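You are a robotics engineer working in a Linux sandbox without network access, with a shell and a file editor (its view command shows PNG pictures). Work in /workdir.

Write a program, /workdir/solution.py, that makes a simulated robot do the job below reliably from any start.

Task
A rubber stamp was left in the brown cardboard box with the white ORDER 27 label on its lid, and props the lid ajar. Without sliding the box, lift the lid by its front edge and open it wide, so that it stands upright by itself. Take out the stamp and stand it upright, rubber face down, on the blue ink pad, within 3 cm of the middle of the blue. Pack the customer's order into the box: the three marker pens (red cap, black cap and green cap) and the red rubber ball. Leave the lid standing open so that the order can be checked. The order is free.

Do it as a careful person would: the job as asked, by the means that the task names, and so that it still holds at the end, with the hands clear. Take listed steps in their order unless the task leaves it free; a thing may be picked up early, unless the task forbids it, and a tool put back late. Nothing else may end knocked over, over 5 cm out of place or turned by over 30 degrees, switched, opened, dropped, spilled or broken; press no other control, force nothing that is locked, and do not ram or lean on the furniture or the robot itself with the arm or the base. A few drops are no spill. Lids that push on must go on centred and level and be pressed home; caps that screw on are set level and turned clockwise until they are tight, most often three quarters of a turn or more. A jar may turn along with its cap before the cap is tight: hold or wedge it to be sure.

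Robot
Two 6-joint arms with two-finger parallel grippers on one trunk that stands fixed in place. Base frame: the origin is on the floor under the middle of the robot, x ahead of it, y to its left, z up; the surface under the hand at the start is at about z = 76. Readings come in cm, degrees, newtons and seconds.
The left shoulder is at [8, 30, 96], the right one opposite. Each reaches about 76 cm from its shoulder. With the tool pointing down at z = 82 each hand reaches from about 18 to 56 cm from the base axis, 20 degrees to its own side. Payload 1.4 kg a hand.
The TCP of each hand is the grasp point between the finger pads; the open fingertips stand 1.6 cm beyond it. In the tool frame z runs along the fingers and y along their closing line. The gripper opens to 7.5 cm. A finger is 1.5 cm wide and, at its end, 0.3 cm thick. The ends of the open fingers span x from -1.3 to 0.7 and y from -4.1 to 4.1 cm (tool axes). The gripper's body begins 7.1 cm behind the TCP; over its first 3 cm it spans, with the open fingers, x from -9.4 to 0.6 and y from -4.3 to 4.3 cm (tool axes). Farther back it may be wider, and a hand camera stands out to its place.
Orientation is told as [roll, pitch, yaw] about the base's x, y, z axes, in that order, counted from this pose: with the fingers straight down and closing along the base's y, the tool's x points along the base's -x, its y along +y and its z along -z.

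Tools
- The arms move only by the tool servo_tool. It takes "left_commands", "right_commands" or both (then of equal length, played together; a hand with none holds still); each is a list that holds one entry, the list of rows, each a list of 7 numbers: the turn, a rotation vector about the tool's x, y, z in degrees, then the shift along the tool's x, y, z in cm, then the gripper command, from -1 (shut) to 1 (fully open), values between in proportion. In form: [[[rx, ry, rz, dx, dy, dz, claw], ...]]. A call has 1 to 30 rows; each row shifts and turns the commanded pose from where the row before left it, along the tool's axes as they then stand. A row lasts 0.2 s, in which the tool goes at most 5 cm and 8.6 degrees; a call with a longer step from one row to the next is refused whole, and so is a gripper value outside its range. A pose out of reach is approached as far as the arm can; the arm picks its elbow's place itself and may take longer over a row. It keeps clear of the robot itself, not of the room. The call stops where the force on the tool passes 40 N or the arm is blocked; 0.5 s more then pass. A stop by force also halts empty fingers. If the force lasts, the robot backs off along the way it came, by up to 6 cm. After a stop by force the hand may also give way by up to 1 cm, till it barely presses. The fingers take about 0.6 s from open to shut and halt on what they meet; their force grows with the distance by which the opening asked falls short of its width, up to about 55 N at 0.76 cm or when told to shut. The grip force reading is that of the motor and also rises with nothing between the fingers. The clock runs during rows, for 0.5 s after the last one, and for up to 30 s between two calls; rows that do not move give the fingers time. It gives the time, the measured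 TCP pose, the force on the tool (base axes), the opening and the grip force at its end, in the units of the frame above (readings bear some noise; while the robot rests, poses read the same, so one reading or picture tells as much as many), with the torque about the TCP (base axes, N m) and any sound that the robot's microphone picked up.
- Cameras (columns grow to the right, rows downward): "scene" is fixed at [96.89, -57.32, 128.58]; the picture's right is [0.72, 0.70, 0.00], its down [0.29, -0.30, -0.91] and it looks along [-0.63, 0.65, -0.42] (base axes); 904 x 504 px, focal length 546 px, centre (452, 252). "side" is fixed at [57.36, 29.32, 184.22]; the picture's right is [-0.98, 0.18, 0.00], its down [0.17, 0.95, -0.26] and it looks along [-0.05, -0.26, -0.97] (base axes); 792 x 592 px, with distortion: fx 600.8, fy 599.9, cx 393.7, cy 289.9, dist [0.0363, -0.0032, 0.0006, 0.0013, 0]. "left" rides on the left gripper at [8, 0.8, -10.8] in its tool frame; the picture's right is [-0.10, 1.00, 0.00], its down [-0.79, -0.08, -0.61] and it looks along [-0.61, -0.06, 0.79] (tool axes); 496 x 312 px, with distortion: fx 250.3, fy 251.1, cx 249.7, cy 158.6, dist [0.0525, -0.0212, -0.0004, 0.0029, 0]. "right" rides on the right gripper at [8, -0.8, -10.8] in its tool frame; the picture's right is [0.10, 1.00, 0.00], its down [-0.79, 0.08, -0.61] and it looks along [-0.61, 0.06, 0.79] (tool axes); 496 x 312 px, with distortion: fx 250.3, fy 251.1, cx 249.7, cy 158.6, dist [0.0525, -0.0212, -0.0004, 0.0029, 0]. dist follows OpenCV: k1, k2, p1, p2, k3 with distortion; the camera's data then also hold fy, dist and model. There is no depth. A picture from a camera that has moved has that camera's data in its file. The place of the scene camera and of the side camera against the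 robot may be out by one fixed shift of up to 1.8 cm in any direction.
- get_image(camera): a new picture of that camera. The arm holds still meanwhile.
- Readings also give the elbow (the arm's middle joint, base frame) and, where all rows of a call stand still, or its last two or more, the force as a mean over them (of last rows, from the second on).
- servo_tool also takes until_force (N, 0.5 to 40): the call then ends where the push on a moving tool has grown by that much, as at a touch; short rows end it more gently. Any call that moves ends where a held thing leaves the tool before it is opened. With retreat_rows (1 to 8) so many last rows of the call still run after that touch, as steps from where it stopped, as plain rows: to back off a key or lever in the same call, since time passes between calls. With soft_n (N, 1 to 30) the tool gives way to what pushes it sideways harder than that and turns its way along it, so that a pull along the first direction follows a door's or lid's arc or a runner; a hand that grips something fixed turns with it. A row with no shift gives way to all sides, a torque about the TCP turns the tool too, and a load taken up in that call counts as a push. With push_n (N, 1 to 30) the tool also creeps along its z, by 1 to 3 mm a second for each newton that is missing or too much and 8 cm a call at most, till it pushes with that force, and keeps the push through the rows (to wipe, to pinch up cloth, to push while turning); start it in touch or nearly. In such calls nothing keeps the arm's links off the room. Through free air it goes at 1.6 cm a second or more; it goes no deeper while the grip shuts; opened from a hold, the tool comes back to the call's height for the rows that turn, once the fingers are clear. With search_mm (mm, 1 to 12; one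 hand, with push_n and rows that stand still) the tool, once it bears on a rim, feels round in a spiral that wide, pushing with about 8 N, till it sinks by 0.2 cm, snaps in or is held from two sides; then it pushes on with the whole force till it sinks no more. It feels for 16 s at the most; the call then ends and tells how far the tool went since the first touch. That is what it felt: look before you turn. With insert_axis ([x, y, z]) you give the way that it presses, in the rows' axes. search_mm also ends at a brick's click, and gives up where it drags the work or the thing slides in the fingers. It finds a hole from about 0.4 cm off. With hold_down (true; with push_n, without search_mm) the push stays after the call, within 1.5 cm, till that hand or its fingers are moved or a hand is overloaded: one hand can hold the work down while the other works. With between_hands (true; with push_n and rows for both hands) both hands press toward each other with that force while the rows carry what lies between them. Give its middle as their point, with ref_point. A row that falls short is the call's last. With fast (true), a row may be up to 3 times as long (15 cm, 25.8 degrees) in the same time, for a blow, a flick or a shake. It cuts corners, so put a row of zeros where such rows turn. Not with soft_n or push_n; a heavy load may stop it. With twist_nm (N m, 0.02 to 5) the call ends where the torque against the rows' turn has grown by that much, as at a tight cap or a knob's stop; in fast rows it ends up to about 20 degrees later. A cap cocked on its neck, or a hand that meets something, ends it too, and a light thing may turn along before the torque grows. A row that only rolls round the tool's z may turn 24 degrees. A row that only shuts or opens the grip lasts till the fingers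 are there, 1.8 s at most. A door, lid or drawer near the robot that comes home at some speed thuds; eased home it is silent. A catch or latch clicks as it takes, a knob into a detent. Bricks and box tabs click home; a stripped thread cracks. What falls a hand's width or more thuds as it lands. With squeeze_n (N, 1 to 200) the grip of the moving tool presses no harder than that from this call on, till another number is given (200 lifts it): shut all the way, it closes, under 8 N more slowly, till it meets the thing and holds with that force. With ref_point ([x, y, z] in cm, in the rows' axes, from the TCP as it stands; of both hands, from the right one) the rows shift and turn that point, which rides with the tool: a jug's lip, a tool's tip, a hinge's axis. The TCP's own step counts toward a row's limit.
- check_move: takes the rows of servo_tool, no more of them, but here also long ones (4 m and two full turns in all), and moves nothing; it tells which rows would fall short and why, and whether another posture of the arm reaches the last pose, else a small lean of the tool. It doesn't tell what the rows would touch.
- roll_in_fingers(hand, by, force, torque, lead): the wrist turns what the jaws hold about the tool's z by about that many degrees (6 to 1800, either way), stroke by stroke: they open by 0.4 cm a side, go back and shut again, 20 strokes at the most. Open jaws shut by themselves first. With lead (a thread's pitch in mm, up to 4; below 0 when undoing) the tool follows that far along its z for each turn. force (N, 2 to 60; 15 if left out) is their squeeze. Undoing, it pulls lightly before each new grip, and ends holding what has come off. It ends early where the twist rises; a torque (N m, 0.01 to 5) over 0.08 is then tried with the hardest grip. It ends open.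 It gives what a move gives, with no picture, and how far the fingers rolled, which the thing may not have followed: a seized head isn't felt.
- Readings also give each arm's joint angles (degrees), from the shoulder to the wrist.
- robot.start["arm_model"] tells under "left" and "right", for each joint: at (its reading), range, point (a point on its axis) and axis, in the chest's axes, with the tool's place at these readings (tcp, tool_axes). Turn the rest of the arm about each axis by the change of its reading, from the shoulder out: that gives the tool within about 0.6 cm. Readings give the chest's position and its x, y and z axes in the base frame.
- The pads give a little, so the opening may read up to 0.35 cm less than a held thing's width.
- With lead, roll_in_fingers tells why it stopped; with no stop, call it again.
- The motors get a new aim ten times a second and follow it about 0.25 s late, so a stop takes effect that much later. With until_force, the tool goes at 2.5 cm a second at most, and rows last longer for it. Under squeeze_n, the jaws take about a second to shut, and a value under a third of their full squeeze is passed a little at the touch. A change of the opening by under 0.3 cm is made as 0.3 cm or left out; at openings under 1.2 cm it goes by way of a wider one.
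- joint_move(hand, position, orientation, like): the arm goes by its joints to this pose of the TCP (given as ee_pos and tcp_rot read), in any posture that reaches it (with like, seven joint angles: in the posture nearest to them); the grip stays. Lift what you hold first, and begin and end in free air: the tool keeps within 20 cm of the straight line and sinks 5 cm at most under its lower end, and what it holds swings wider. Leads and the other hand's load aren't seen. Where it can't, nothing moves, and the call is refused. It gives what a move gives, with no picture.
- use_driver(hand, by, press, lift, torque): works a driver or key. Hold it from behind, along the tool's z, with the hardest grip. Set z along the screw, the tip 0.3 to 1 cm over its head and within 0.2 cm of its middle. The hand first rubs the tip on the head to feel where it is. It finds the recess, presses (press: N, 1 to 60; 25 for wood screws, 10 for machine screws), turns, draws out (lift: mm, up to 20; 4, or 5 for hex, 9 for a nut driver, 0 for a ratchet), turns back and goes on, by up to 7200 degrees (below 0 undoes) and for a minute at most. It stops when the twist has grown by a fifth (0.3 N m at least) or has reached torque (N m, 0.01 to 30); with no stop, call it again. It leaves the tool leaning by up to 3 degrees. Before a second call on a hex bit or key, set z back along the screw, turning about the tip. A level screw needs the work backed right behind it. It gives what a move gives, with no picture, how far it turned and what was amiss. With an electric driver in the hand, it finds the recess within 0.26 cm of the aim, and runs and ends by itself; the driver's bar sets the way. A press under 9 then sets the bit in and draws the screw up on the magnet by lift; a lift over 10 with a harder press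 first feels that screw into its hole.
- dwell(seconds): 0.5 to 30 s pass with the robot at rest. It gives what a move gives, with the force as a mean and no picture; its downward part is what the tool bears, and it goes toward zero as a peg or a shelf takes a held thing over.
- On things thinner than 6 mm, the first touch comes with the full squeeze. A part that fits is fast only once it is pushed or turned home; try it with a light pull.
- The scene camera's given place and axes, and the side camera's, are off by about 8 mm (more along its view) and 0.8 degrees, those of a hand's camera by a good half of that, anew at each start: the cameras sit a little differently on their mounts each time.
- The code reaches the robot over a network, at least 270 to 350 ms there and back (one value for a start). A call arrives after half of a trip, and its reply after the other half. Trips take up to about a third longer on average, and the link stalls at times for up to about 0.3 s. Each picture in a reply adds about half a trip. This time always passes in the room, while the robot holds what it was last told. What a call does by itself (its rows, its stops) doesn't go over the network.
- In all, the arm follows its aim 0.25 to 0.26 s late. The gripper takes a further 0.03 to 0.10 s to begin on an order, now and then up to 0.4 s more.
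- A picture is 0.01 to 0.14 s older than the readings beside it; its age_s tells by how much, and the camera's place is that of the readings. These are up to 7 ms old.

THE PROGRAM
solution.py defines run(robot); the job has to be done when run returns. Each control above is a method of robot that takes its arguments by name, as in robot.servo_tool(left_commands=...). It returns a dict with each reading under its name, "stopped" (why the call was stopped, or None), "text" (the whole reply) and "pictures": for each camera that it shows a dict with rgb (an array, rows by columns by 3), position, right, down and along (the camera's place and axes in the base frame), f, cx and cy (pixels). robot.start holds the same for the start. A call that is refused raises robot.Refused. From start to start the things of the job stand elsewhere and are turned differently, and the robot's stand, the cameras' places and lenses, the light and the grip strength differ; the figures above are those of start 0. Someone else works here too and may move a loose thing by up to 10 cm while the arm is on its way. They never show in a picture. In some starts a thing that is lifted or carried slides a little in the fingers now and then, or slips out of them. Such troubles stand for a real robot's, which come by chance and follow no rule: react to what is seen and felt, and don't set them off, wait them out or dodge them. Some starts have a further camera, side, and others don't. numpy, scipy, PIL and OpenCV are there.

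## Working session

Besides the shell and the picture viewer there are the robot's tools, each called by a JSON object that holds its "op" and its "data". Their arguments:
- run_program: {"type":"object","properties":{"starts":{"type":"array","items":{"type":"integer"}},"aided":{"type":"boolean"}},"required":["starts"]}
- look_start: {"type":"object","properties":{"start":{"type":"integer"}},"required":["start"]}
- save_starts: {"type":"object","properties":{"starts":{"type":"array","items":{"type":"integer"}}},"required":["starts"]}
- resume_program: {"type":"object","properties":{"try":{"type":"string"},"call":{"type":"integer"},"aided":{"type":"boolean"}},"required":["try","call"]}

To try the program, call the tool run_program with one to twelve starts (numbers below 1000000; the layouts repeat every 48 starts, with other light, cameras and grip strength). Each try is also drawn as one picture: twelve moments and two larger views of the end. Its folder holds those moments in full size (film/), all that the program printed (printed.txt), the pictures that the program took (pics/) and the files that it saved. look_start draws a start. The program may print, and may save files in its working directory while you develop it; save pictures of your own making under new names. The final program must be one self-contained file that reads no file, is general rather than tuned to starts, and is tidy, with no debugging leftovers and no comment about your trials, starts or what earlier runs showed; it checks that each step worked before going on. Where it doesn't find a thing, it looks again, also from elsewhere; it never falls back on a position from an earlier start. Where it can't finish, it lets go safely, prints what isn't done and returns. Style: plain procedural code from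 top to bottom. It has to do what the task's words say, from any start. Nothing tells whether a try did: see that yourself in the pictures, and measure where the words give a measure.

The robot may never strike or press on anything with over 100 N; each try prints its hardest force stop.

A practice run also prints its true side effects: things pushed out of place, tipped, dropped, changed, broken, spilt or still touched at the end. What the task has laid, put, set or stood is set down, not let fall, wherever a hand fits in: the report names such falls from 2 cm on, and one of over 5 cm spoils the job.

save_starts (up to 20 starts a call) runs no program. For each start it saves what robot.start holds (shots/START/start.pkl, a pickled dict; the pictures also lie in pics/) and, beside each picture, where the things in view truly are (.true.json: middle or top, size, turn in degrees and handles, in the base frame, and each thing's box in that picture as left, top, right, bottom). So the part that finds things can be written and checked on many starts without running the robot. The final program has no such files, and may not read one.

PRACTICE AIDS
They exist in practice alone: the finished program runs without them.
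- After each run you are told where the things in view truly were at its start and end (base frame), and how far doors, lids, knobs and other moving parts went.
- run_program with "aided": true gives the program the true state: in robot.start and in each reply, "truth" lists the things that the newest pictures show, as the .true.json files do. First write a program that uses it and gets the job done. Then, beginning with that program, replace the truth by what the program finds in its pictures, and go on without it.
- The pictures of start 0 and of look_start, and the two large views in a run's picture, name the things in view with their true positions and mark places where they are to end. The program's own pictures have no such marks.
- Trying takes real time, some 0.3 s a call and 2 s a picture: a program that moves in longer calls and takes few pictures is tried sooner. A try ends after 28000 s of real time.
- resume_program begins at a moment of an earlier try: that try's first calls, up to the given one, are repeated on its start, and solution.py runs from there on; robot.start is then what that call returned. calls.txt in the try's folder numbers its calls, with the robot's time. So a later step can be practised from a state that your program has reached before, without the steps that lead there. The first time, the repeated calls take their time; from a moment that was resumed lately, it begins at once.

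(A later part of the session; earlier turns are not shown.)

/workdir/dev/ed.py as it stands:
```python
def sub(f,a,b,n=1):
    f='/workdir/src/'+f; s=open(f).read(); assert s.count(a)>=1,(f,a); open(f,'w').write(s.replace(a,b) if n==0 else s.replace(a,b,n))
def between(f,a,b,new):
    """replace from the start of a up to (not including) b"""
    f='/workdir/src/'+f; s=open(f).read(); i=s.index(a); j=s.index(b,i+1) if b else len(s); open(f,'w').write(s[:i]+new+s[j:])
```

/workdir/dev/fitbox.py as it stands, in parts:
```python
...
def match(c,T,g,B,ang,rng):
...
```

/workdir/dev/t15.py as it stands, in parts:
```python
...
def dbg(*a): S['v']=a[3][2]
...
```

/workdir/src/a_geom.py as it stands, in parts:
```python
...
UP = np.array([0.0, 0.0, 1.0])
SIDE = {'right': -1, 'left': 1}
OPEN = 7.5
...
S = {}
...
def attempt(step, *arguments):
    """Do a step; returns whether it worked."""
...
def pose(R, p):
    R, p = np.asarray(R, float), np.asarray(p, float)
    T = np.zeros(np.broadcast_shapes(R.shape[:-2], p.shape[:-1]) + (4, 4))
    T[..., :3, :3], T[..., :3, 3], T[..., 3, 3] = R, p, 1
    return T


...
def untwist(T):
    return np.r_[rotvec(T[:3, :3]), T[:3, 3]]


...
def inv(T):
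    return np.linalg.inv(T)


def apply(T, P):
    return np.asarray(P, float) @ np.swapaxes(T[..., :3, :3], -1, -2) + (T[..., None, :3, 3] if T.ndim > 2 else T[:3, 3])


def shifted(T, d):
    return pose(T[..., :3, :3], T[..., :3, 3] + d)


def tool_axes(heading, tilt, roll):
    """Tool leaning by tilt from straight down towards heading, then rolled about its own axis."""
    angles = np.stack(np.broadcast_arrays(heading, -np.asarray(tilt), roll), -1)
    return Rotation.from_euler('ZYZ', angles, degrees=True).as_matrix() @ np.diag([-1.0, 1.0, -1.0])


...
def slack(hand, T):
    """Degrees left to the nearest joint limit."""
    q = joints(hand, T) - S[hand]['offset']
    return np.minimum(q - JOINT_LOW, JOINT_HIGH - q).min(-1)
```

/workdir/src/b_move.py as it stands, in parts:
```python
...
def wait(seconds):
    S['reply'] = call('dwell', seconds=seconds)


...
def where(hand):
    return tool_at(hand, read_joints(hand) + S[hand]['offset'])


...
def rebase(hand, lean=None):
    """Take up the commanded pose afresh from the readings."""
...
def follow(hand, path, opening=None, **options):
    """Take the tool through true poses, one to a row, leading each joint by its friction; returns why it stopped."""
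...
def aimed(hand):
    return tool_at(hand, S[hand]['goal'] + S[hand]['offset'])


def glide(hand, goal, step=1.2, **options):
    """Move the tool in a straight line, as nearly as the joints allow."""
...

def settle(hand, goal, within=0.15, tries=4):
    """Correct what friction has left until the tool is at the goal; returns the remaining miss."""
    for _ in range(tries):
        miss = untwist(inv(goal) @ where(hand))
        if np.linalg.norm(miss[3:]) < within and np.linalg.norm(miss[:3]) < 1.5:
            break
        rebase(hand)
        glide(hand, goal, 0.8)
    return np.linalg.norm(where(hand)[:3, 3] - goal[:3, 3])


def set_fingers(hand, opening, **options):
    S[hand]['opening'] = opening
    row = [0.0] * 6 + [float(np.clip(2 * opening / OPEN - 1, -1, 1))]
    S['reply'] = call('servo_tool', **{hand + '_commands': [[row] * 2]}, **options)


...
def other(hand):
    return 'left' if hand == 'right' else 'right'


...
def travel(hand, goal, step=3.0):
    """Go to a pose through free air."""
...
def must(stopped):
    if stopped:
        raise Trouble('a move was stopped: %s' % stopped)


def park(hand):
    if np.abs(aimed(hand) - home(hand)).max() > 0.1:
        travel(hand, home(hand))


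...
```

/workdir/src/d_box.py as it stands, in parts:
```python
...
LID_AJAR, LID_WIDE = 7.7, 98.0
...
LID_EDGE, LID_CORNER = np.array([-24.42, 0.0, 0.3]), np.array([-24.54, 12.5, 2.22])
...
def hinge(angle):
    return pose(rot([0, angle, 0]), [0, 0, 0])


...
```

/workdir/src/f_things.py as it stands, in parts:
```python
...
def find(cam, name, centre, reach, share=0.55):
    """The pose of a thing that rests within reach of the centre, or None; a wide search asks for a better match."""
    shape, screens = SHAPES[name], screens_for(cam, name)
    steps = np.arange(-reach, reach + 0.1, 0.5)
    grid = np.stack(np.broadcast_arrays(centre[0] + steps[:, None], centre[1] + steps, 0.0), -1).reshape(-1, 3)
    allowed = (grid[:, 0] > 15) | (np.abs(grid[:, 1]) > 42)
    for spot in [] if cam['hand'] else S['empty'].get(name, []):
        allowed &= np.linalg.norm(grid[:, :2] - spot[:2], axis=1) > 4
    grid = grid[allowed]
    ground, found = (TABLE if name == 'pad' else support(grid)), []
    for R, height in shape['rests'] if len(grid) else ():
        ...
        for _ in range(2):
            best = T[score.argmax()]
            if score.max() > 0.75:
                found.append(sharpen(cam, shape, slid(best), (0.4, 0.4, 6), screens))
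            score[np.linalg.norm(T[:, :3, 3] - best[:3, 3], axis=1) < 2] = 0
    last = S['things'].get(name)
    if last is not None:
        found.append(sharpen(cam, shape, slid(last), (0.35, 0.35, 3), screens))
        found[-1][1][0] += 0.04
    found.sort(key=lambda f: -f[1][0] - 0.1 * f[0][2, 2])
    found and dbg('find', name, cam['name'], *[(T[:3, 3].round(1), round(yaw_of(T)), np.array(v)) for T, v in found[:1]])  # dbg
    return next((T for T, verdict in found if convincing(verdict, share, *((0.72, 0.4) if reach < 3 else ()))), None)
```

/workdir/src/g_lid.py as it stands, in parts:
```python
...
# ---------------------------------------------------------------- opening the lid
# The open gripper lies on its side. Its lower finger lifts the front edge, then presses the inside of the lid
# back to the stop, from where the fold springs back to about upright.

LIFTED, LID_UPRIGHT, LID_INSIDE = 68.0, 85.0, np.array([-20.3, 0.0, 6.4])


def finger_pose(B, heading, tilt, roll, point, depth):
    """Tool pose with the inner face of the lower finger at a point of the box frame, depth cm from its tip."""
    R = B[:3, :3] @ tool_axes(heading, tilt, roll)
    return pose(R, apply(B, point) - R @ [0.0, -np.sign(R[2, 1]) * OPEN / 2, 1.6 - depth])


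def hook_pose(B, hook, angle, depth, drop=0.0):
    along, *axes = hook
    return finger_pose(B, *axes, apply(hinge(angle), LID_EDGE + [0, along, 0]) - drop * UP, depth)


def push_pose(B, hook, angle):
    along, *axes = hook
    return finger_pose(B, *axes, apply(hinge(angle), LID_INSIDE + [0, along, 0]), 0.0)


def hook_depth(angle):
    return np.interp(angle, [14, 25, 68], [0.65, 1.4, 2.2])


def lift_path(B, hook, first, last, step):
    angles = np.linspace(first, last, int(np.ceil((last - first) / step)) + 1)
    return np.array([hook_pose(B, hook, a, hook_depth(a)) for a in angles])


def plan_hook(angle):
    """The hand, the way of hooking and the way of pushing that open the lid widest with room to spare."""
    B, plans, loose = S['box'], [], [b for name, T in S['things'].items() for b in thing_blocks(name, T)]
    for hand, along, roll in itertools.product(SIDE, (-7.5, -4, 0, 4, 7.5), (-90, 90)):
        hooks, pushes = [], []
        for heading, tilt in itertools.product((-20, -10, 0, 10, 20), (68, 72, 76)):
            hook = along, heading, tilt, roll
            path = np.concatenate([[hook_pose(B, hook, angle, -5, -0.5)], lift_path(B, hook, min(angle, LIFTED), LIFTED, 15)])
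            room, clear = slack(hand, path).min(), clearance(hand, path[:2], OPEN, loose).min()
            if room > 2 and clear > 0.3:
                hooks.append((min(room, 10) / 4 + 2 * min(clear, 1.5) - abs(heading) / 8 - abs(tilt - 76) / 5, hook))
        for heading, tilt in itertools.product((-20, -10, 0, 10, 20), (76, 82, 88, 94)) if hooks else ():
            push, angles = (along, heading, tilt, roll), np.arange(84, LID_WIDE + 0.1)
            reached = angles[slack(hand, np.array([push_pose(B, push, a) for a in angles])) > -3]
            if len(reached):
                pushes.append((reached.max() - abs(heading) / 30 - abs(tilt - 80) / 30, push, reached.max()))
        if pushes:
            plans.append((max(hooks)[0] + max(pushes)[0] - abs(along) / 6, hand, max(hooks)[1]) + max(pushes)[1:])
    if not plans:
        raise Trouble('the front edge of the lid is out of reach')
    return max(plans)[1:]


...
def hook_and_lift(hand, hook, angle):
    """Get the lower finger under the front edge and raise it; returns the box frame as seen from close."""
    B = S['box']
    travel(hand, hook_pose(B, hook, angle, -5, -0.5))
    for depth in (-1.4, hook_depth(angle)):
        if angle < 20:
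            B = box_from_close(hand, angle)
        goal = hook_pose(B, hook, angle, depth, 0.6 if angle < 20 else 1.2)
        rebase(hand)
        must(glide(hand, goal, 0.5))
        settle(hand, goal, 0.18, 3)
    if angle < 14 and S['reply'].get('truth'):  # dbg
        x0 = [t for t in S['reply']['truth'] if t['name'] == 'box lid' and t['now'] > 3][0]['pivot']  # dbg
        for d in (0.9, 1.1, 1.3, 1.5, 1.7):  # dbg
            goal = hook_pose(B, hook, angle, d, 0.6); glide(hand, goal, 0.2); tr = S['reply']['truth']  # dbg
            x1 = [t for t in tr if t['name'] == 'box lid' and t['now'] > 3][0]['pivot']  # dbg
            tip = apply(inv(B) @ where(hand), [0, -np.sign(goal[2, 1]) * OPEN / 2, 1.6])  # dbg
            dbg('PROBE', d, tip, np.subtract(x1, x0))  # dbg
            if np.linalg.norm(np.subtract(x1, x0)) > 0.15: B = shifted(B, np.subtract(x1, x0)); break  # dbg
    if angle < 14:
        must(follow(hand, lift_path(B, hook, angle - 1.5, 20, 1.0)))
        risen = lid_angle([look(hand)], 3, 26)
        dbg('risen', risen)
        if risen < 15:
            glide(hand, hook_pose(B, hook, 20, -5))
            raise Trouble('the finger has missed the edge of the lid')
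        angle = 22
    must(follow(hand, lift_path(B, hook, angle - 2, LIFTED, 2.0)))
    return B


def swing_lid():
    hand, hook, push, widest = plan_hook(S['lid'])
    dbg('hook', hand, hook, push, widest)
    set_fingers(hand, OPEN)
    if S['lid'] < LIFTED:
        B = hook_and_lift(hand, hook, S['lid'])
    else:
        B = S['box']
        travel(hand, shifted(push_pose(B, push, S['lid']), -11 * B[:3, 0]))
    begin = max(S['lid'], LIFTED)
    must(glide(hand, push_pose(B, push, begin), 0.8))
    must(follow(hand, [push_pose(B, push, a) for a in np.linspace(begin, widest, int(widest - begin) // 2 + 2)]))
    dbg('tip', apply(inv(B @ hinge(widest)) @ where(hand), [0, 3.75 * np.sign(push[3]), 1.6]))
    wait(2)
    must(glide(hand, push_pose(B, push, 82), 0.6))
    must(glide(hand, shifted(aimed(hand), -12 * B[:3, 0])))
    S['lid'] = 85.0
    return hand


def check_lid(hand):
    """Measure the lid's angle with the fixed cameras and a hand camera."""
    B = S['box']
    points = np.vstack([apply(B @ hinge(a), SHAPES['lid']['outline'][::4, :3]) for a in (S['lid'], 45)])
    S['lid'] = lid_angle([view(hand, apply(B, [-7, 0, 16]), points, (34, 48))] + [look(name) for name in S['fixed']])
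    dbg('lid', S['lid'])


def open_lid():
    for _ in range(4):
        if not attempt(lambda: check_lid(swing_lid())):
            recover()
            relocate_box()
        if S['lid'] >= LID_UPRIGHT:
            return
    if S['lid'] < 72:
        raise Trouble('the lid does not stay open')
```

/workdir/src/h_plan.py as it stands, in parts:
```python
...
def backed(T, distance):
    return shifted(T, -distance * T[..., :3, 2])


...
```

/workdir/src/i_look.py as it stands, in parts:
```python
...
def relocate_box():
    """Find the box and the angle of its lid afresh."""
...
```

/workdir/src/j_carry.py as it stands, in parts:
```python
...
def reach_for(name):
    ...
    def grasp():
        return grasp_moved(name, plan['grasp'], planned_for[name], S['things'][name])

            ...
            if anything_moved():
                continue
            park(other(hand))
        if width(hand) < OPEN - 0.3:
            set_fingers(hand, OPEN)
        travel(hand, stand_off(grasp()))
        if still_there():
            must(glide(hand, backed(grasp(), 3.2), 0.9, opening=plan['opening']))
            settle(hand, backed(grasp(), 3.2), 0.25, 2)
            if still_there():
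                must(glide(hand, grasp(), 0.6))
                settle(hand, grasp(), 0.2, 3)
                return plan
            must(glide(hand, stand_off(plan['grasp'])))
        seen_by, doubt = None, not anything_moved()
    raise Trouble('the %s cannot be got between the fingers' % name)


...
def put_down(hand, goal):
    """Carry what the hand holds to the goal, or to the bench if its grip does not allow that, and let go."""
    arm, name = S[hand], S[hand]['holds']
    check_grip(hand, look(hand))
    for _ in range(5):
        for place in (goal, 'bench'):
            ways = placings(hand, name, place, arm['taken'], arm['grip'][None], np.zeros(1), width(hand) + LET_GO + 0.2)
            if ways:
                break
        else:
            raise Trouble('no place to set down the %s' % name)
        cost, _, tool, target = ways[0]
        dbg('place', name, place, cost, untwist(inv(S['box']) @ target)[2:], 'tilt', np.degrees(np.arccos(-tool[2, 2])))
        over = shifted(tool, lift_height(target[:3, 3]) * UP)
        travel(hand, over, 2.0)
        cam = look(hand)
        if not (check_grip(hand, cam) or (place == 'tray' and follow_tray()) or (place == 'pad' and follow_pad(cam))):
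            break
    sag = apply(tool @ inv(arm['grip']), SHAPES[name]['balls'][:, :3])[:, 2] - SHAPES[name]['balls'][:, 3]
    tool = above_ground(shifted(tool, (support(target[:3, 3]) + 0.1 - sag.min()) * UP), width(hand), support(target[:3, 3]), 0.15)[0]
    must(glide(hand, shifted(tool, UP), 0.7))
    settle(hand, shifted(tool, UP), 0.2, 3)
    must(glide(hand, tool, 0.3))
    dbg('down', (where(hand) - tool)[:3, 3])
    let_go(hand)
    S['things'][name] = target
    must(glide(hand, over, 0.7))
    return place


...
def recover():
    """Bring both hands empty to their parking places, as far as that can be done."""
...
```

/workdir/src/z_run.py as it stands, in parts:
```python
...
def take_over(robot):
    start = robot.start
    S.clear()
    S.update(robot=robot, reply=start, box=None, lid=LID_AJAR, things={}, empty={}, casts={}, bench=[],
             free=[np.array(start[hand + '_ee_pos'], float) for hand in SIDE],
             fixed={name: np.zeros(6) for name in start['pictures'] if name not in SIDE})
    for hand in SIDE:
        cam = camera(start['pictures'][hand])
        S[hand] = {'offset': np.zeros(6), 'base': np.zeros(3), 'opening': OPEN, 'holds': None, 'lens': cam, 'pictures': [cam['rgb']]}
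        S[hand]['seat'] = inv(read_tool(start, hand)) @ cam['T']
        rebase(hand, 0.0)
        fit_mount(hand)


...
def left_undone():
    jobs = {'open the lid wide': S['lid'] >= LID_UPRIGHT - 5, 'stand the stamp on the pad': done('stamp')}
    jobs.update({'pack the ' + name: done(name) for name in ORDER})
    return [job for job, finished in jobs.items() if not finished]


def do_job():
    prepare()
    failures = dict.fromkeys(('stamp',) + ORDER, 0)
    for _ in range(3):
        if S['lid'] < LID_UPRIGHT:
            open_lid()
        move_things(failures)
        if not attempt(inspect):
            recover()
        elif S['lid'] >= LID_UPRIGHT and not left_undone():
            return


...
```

```bash
cd /workdir; python3 - <<'E'
exec(open('/workdir/dev/ed.py').read())
s=open('src/g_lid.py').read()
a=s.index("    if angle < 14 and S['reply'].get('truth'):  # dbg"); b=s.index("    if angle < 14:\n        must(follow(hand, lift_path")
open('src/g_lid.py','w').write(s[:a]+s[b:])
between('g_lid.py','# The open gripper lies on its side.','def finger_pose','''# The open gripper lies on its side. Its lower finger lifts the front edge, then presses the inside of the lid
# back to the stop, from where the fold springs back to about upright.

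LIFTED, LID_UPRIGHT, LID_WELL_BACK = 68.0, 82.0, 89.0
LID_INSIDE = np.array([-20.3, 0.0, 6.4])


''')
between('g_lid.py','def hook_depth','def lift_path','''def hook_depth(angle):
    """The tray's wall leaves the fingertip little room until it is above it; after a miss it goes a little deeper."""
    return np.interp(angle, [14, 25, 68], [0.9, 1.6, 2.3]) + 0.15 * min(S['misses'], 3)


''')
sub('g_lid.py',"""            glide(hand, hook_pose(B, hook, 20, -5))
""","""            S['misses'] += 1
            glide(hand, hook_pose(B, hook, 20, -5))
""")
sub('g_lid.py',"settle(hand, goal, 0.18, 3)","settle(hand, goal, (0.15, 0.5, 0.3), 3)")
sub('g_lid.py',"lift_path(B, hook, min(angle, LIFTED), LIFTED, 15)","lift_path(B, hook, angle, LIFTED, 15)")
between('g_lid.py','def swing_lid','def check_lid','''def swing_lid():
    hand, hook, push, widest = plan_hook(S['lid'])
    dbg('hook', hand, hook, push, widest)
    set_fingers(hand, OPEN)
    B = hook_and_lift(hand, hook, S['lid'])
    must(glide(hand, push_pose(B, push, LIFTED), 0.8))
    must(follow(hand, [push_pose(B, push, a) for a in np.linspace(LIFTED, widest, int(widest - LIFTED) // 2 + 2)]))
    wait(2)
    must(glide(hand, push_pose(B, push, 82), 0.6))
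    must(glide(hand, shifted(aimed(hand), -12 * B[:3, 0])))
    S['lid'] = LID_UPRIGHT
    return hand


def nudge_path(along, heading, tilt):
    """Tool poses in which the shut fingertips come up to the edge of the raised lid and take it back to the stop."""
    B, angles = S['box'], np.linspace(min(S['lid'] - 5, 88), LID_WIDE, 10)
    R = B[:3, :3] @ tool_axes(heading, tilt, 0)
    path = pose(R, [apply(B @ hinge(a), LID_EDGE + [0, along, 0]) - R @ [-0.7, 0, 1.5] for a in angles])
    return np.concatenate([shifted(path[:1], -5 * B[:3, 0]), path])


def nudge_lid():
    """Push a lid that has not stayed well back by its edge, which is nearer than its inside."""
    def merit(way):
        hand, along, heading, tilt = way
        return min(slack(hand, nudge_path(along, heading, tilt)).min(), 8) - abs(along) / 3 - abs(heading) / 10 - abs(tilt - 80) / 10
    hand, *way = max(itertools.product(SIDE, (-7, -3.5, 0, 3.5, 7), (-20, -10, 0, 10, 20), (80, 88, 96)), key=merit)
    path = nudge_path(*way)
    dbg('nudge', hand, way, slack(hand, path).min())
    park(other(hand))
    set_fingers(hand, 0, squeeze_n=20)
    travel(hand, path[0])
    must(glide(hand, path[1], 0.8))
    settle(hand, path[1], 0.3, 2)
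    must(follow(hand, path[2:]))
    wait(2)
    must(glide(hand, path[0], 0.8))
    return hand


''')
between('g_lid.py','def open_lid','    if S[\'lid\'] < 72','''def open_lid():
    nudges = 0
    for _ in range(7):
        step = swing_lid if S['lid'] < LIFTED else nudge_lid
        nudges += step is nudge_lid
        if not attempt(lambda: check_lid(step())):
            recover()
            relocate_box()
        if S['lid'] >= (LID_WELL_BACK if nudges < 2 else LID_UPRIGHT):
            return
''')
sub('z_run.py',"lid=LID_AJAR, things","lid=LID_AJAR, misses=0, things")
sub('z_run.py',"S['lid'] >= LID_UPRIGHT - 5, 'stand","S['lid'] >= LID_UPRIGHT, 'stand")
sub('z_run.py',"elif S['lid'] >= LID_UPRIGHT and not left_undone():","elif not left_undone():")
between('b_move.py','def settle','def set_fingers','''def settle(hand, goal, within, tries):
    """Correct what friction has left until the tool is at the goal; within may differ between the base's axes."""
    for _ in range(tries):
        T = where(hand)
        if np.linalg.norm((T - goal)[:3, 3] / within) < 1 and np.linalg.norm(untwist(inv(goal) @ T)[:3]) < 2:
            break
        rebase(hand)
        glide(hand, goal, 0.8)


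''')
sub('j_carry.py',"settle(hand, backed(grasp(), 3.2), 0.25, 2)","settle(hand, backed(grasp(), 3.2), 0.4, 2)")
sub('j_carry.py',"""                settle(hand, grasp(), 0.2, 3)
""","""                settle(hand, grasp(), (0.5, 0.5, 0.25), 4)
                dbg('at', (where(hand) - grasp())[:3, 3])
""")
sub('j_carry.py',"settle(hand, shifted(tool, UP), 0.2, 3)","settle(hand, shifted(tool, UP), (0.45, 0.45, 0.25), 3)")
sub('f_things.py',"        found[-1][1][0] += 0.04\n","        found[-1][1][0] += 1.04 - found[-1][1][1]\n")
sub('f_things.py','''    """The pose of a thing that rests within reach of the centre, or None; a wide search asks for a better match."""
''','''    """The pose of a thing that rests within reach of the centre, or None.

    A wide search asks for a better match. What is out of view is not held against the thing's last pose."""
''')
E
grep -n "settle(" src/*.py; sh dev/build.sh; python3 dev/t15.py 015_start12:black_pen:156,164,186,190 ; sed -n 1,30p dev/bench.py
```

```text
src/b_move.py:88:def settle(hand, goal, within, tries):
src/g_lid.py:129:        settle(hand, goal, (0.15, 0.5, 0.3), 3)
src/g_lid.py:177:    settle(hand, path[1], 0.3, 2)
src/j_carry.py:45:            settle(hand, backed(grasp(), 3.2), 0.4, 2)
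src/j_carry.py:48:                settle(hand, grasp(), (0.5, 0.5, 0.25), 4)
src/j_carry.py:133:    settle(hand, shifted(tool, UP), (0.45, 0.45, 0.25), 3)
# bench.py runs...: tracking accuracy of find() in hand pictures, against truth less the arm's local bias
exec(open('/workdir/dev/replay.py').read())
import sys
def dbg(*a): S['v']=a[3][2] if a[0]=='find' else None
KEY={'stamp':'rubber stamp','ball':'rubber ball'}
only=sys.argv[1].split(',') if sys.argv[1]!='all' else None
allr={}
for run in sys.argv[2:]:
    R=Run(run); rows=[]
    for n in sorted(R.states):
        c=R.cam(n); h=c['hand']
        if not h or S[h]['holds'] or not R.truth or S['lid']<60: continue
        for name,T0 in list(S['things'].items()):
            if name=='pad' or (only and name.split()[-1] not in only): continue
            tr=[t for t in R.truth if t['name']==KEY.get(name,'marker pen')]
            if not tr: continue
            t=min(tr,key=lambda t:np.linalg.norm((t['centre']-T0[:3,3])[:2])); p=np.array(t['centre'],float)
            if np.linalg.norm((p-T0[:3,3])[:2])>(8 if name in KEY else 2): continue
            p[2]=T0[2,3]; sight=c['T'][:3,3]-p; d=np.linalg.norm(sight)
            if d>45 or sight[2]/d<.12 or in_view(c,project(c,apply(shifted(T0,p-T0[:3,3]),SHAPES[name]['outline'][:,:3]))).mean()<.7: continue
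            S['v']=None; T=find(c,name,p,2.5,.4); v=S['v']
            a=0 if T is None or name=='ball' else (yaw_of(T)-t['yaw']+90)%180-90
            rows.append((n,h,name,p,None if T is None else (T[:3,3]-p)[:2],a,d,sight[2]/d,np.array(v if v is not None else [0]*4)))
    for n,h,name,p,e,a,d,el,v in rows:
        k=name.split()[-1]
        if e is None:
            if v[1]>.55 or v[0]==0: print(run,n,h,name,'MISS d%.0f el%.2f'%(d,el),v)
            continue
        b=np.median([r[4] for r in rows if r[1]==h and r[4] is not None and np.linalg.norm(r[3]-p)<25],0); err=np.linalg.norm(e-b)
        allr.setdefault(k,[]).append([err,abs(a),d,v[2]])
```

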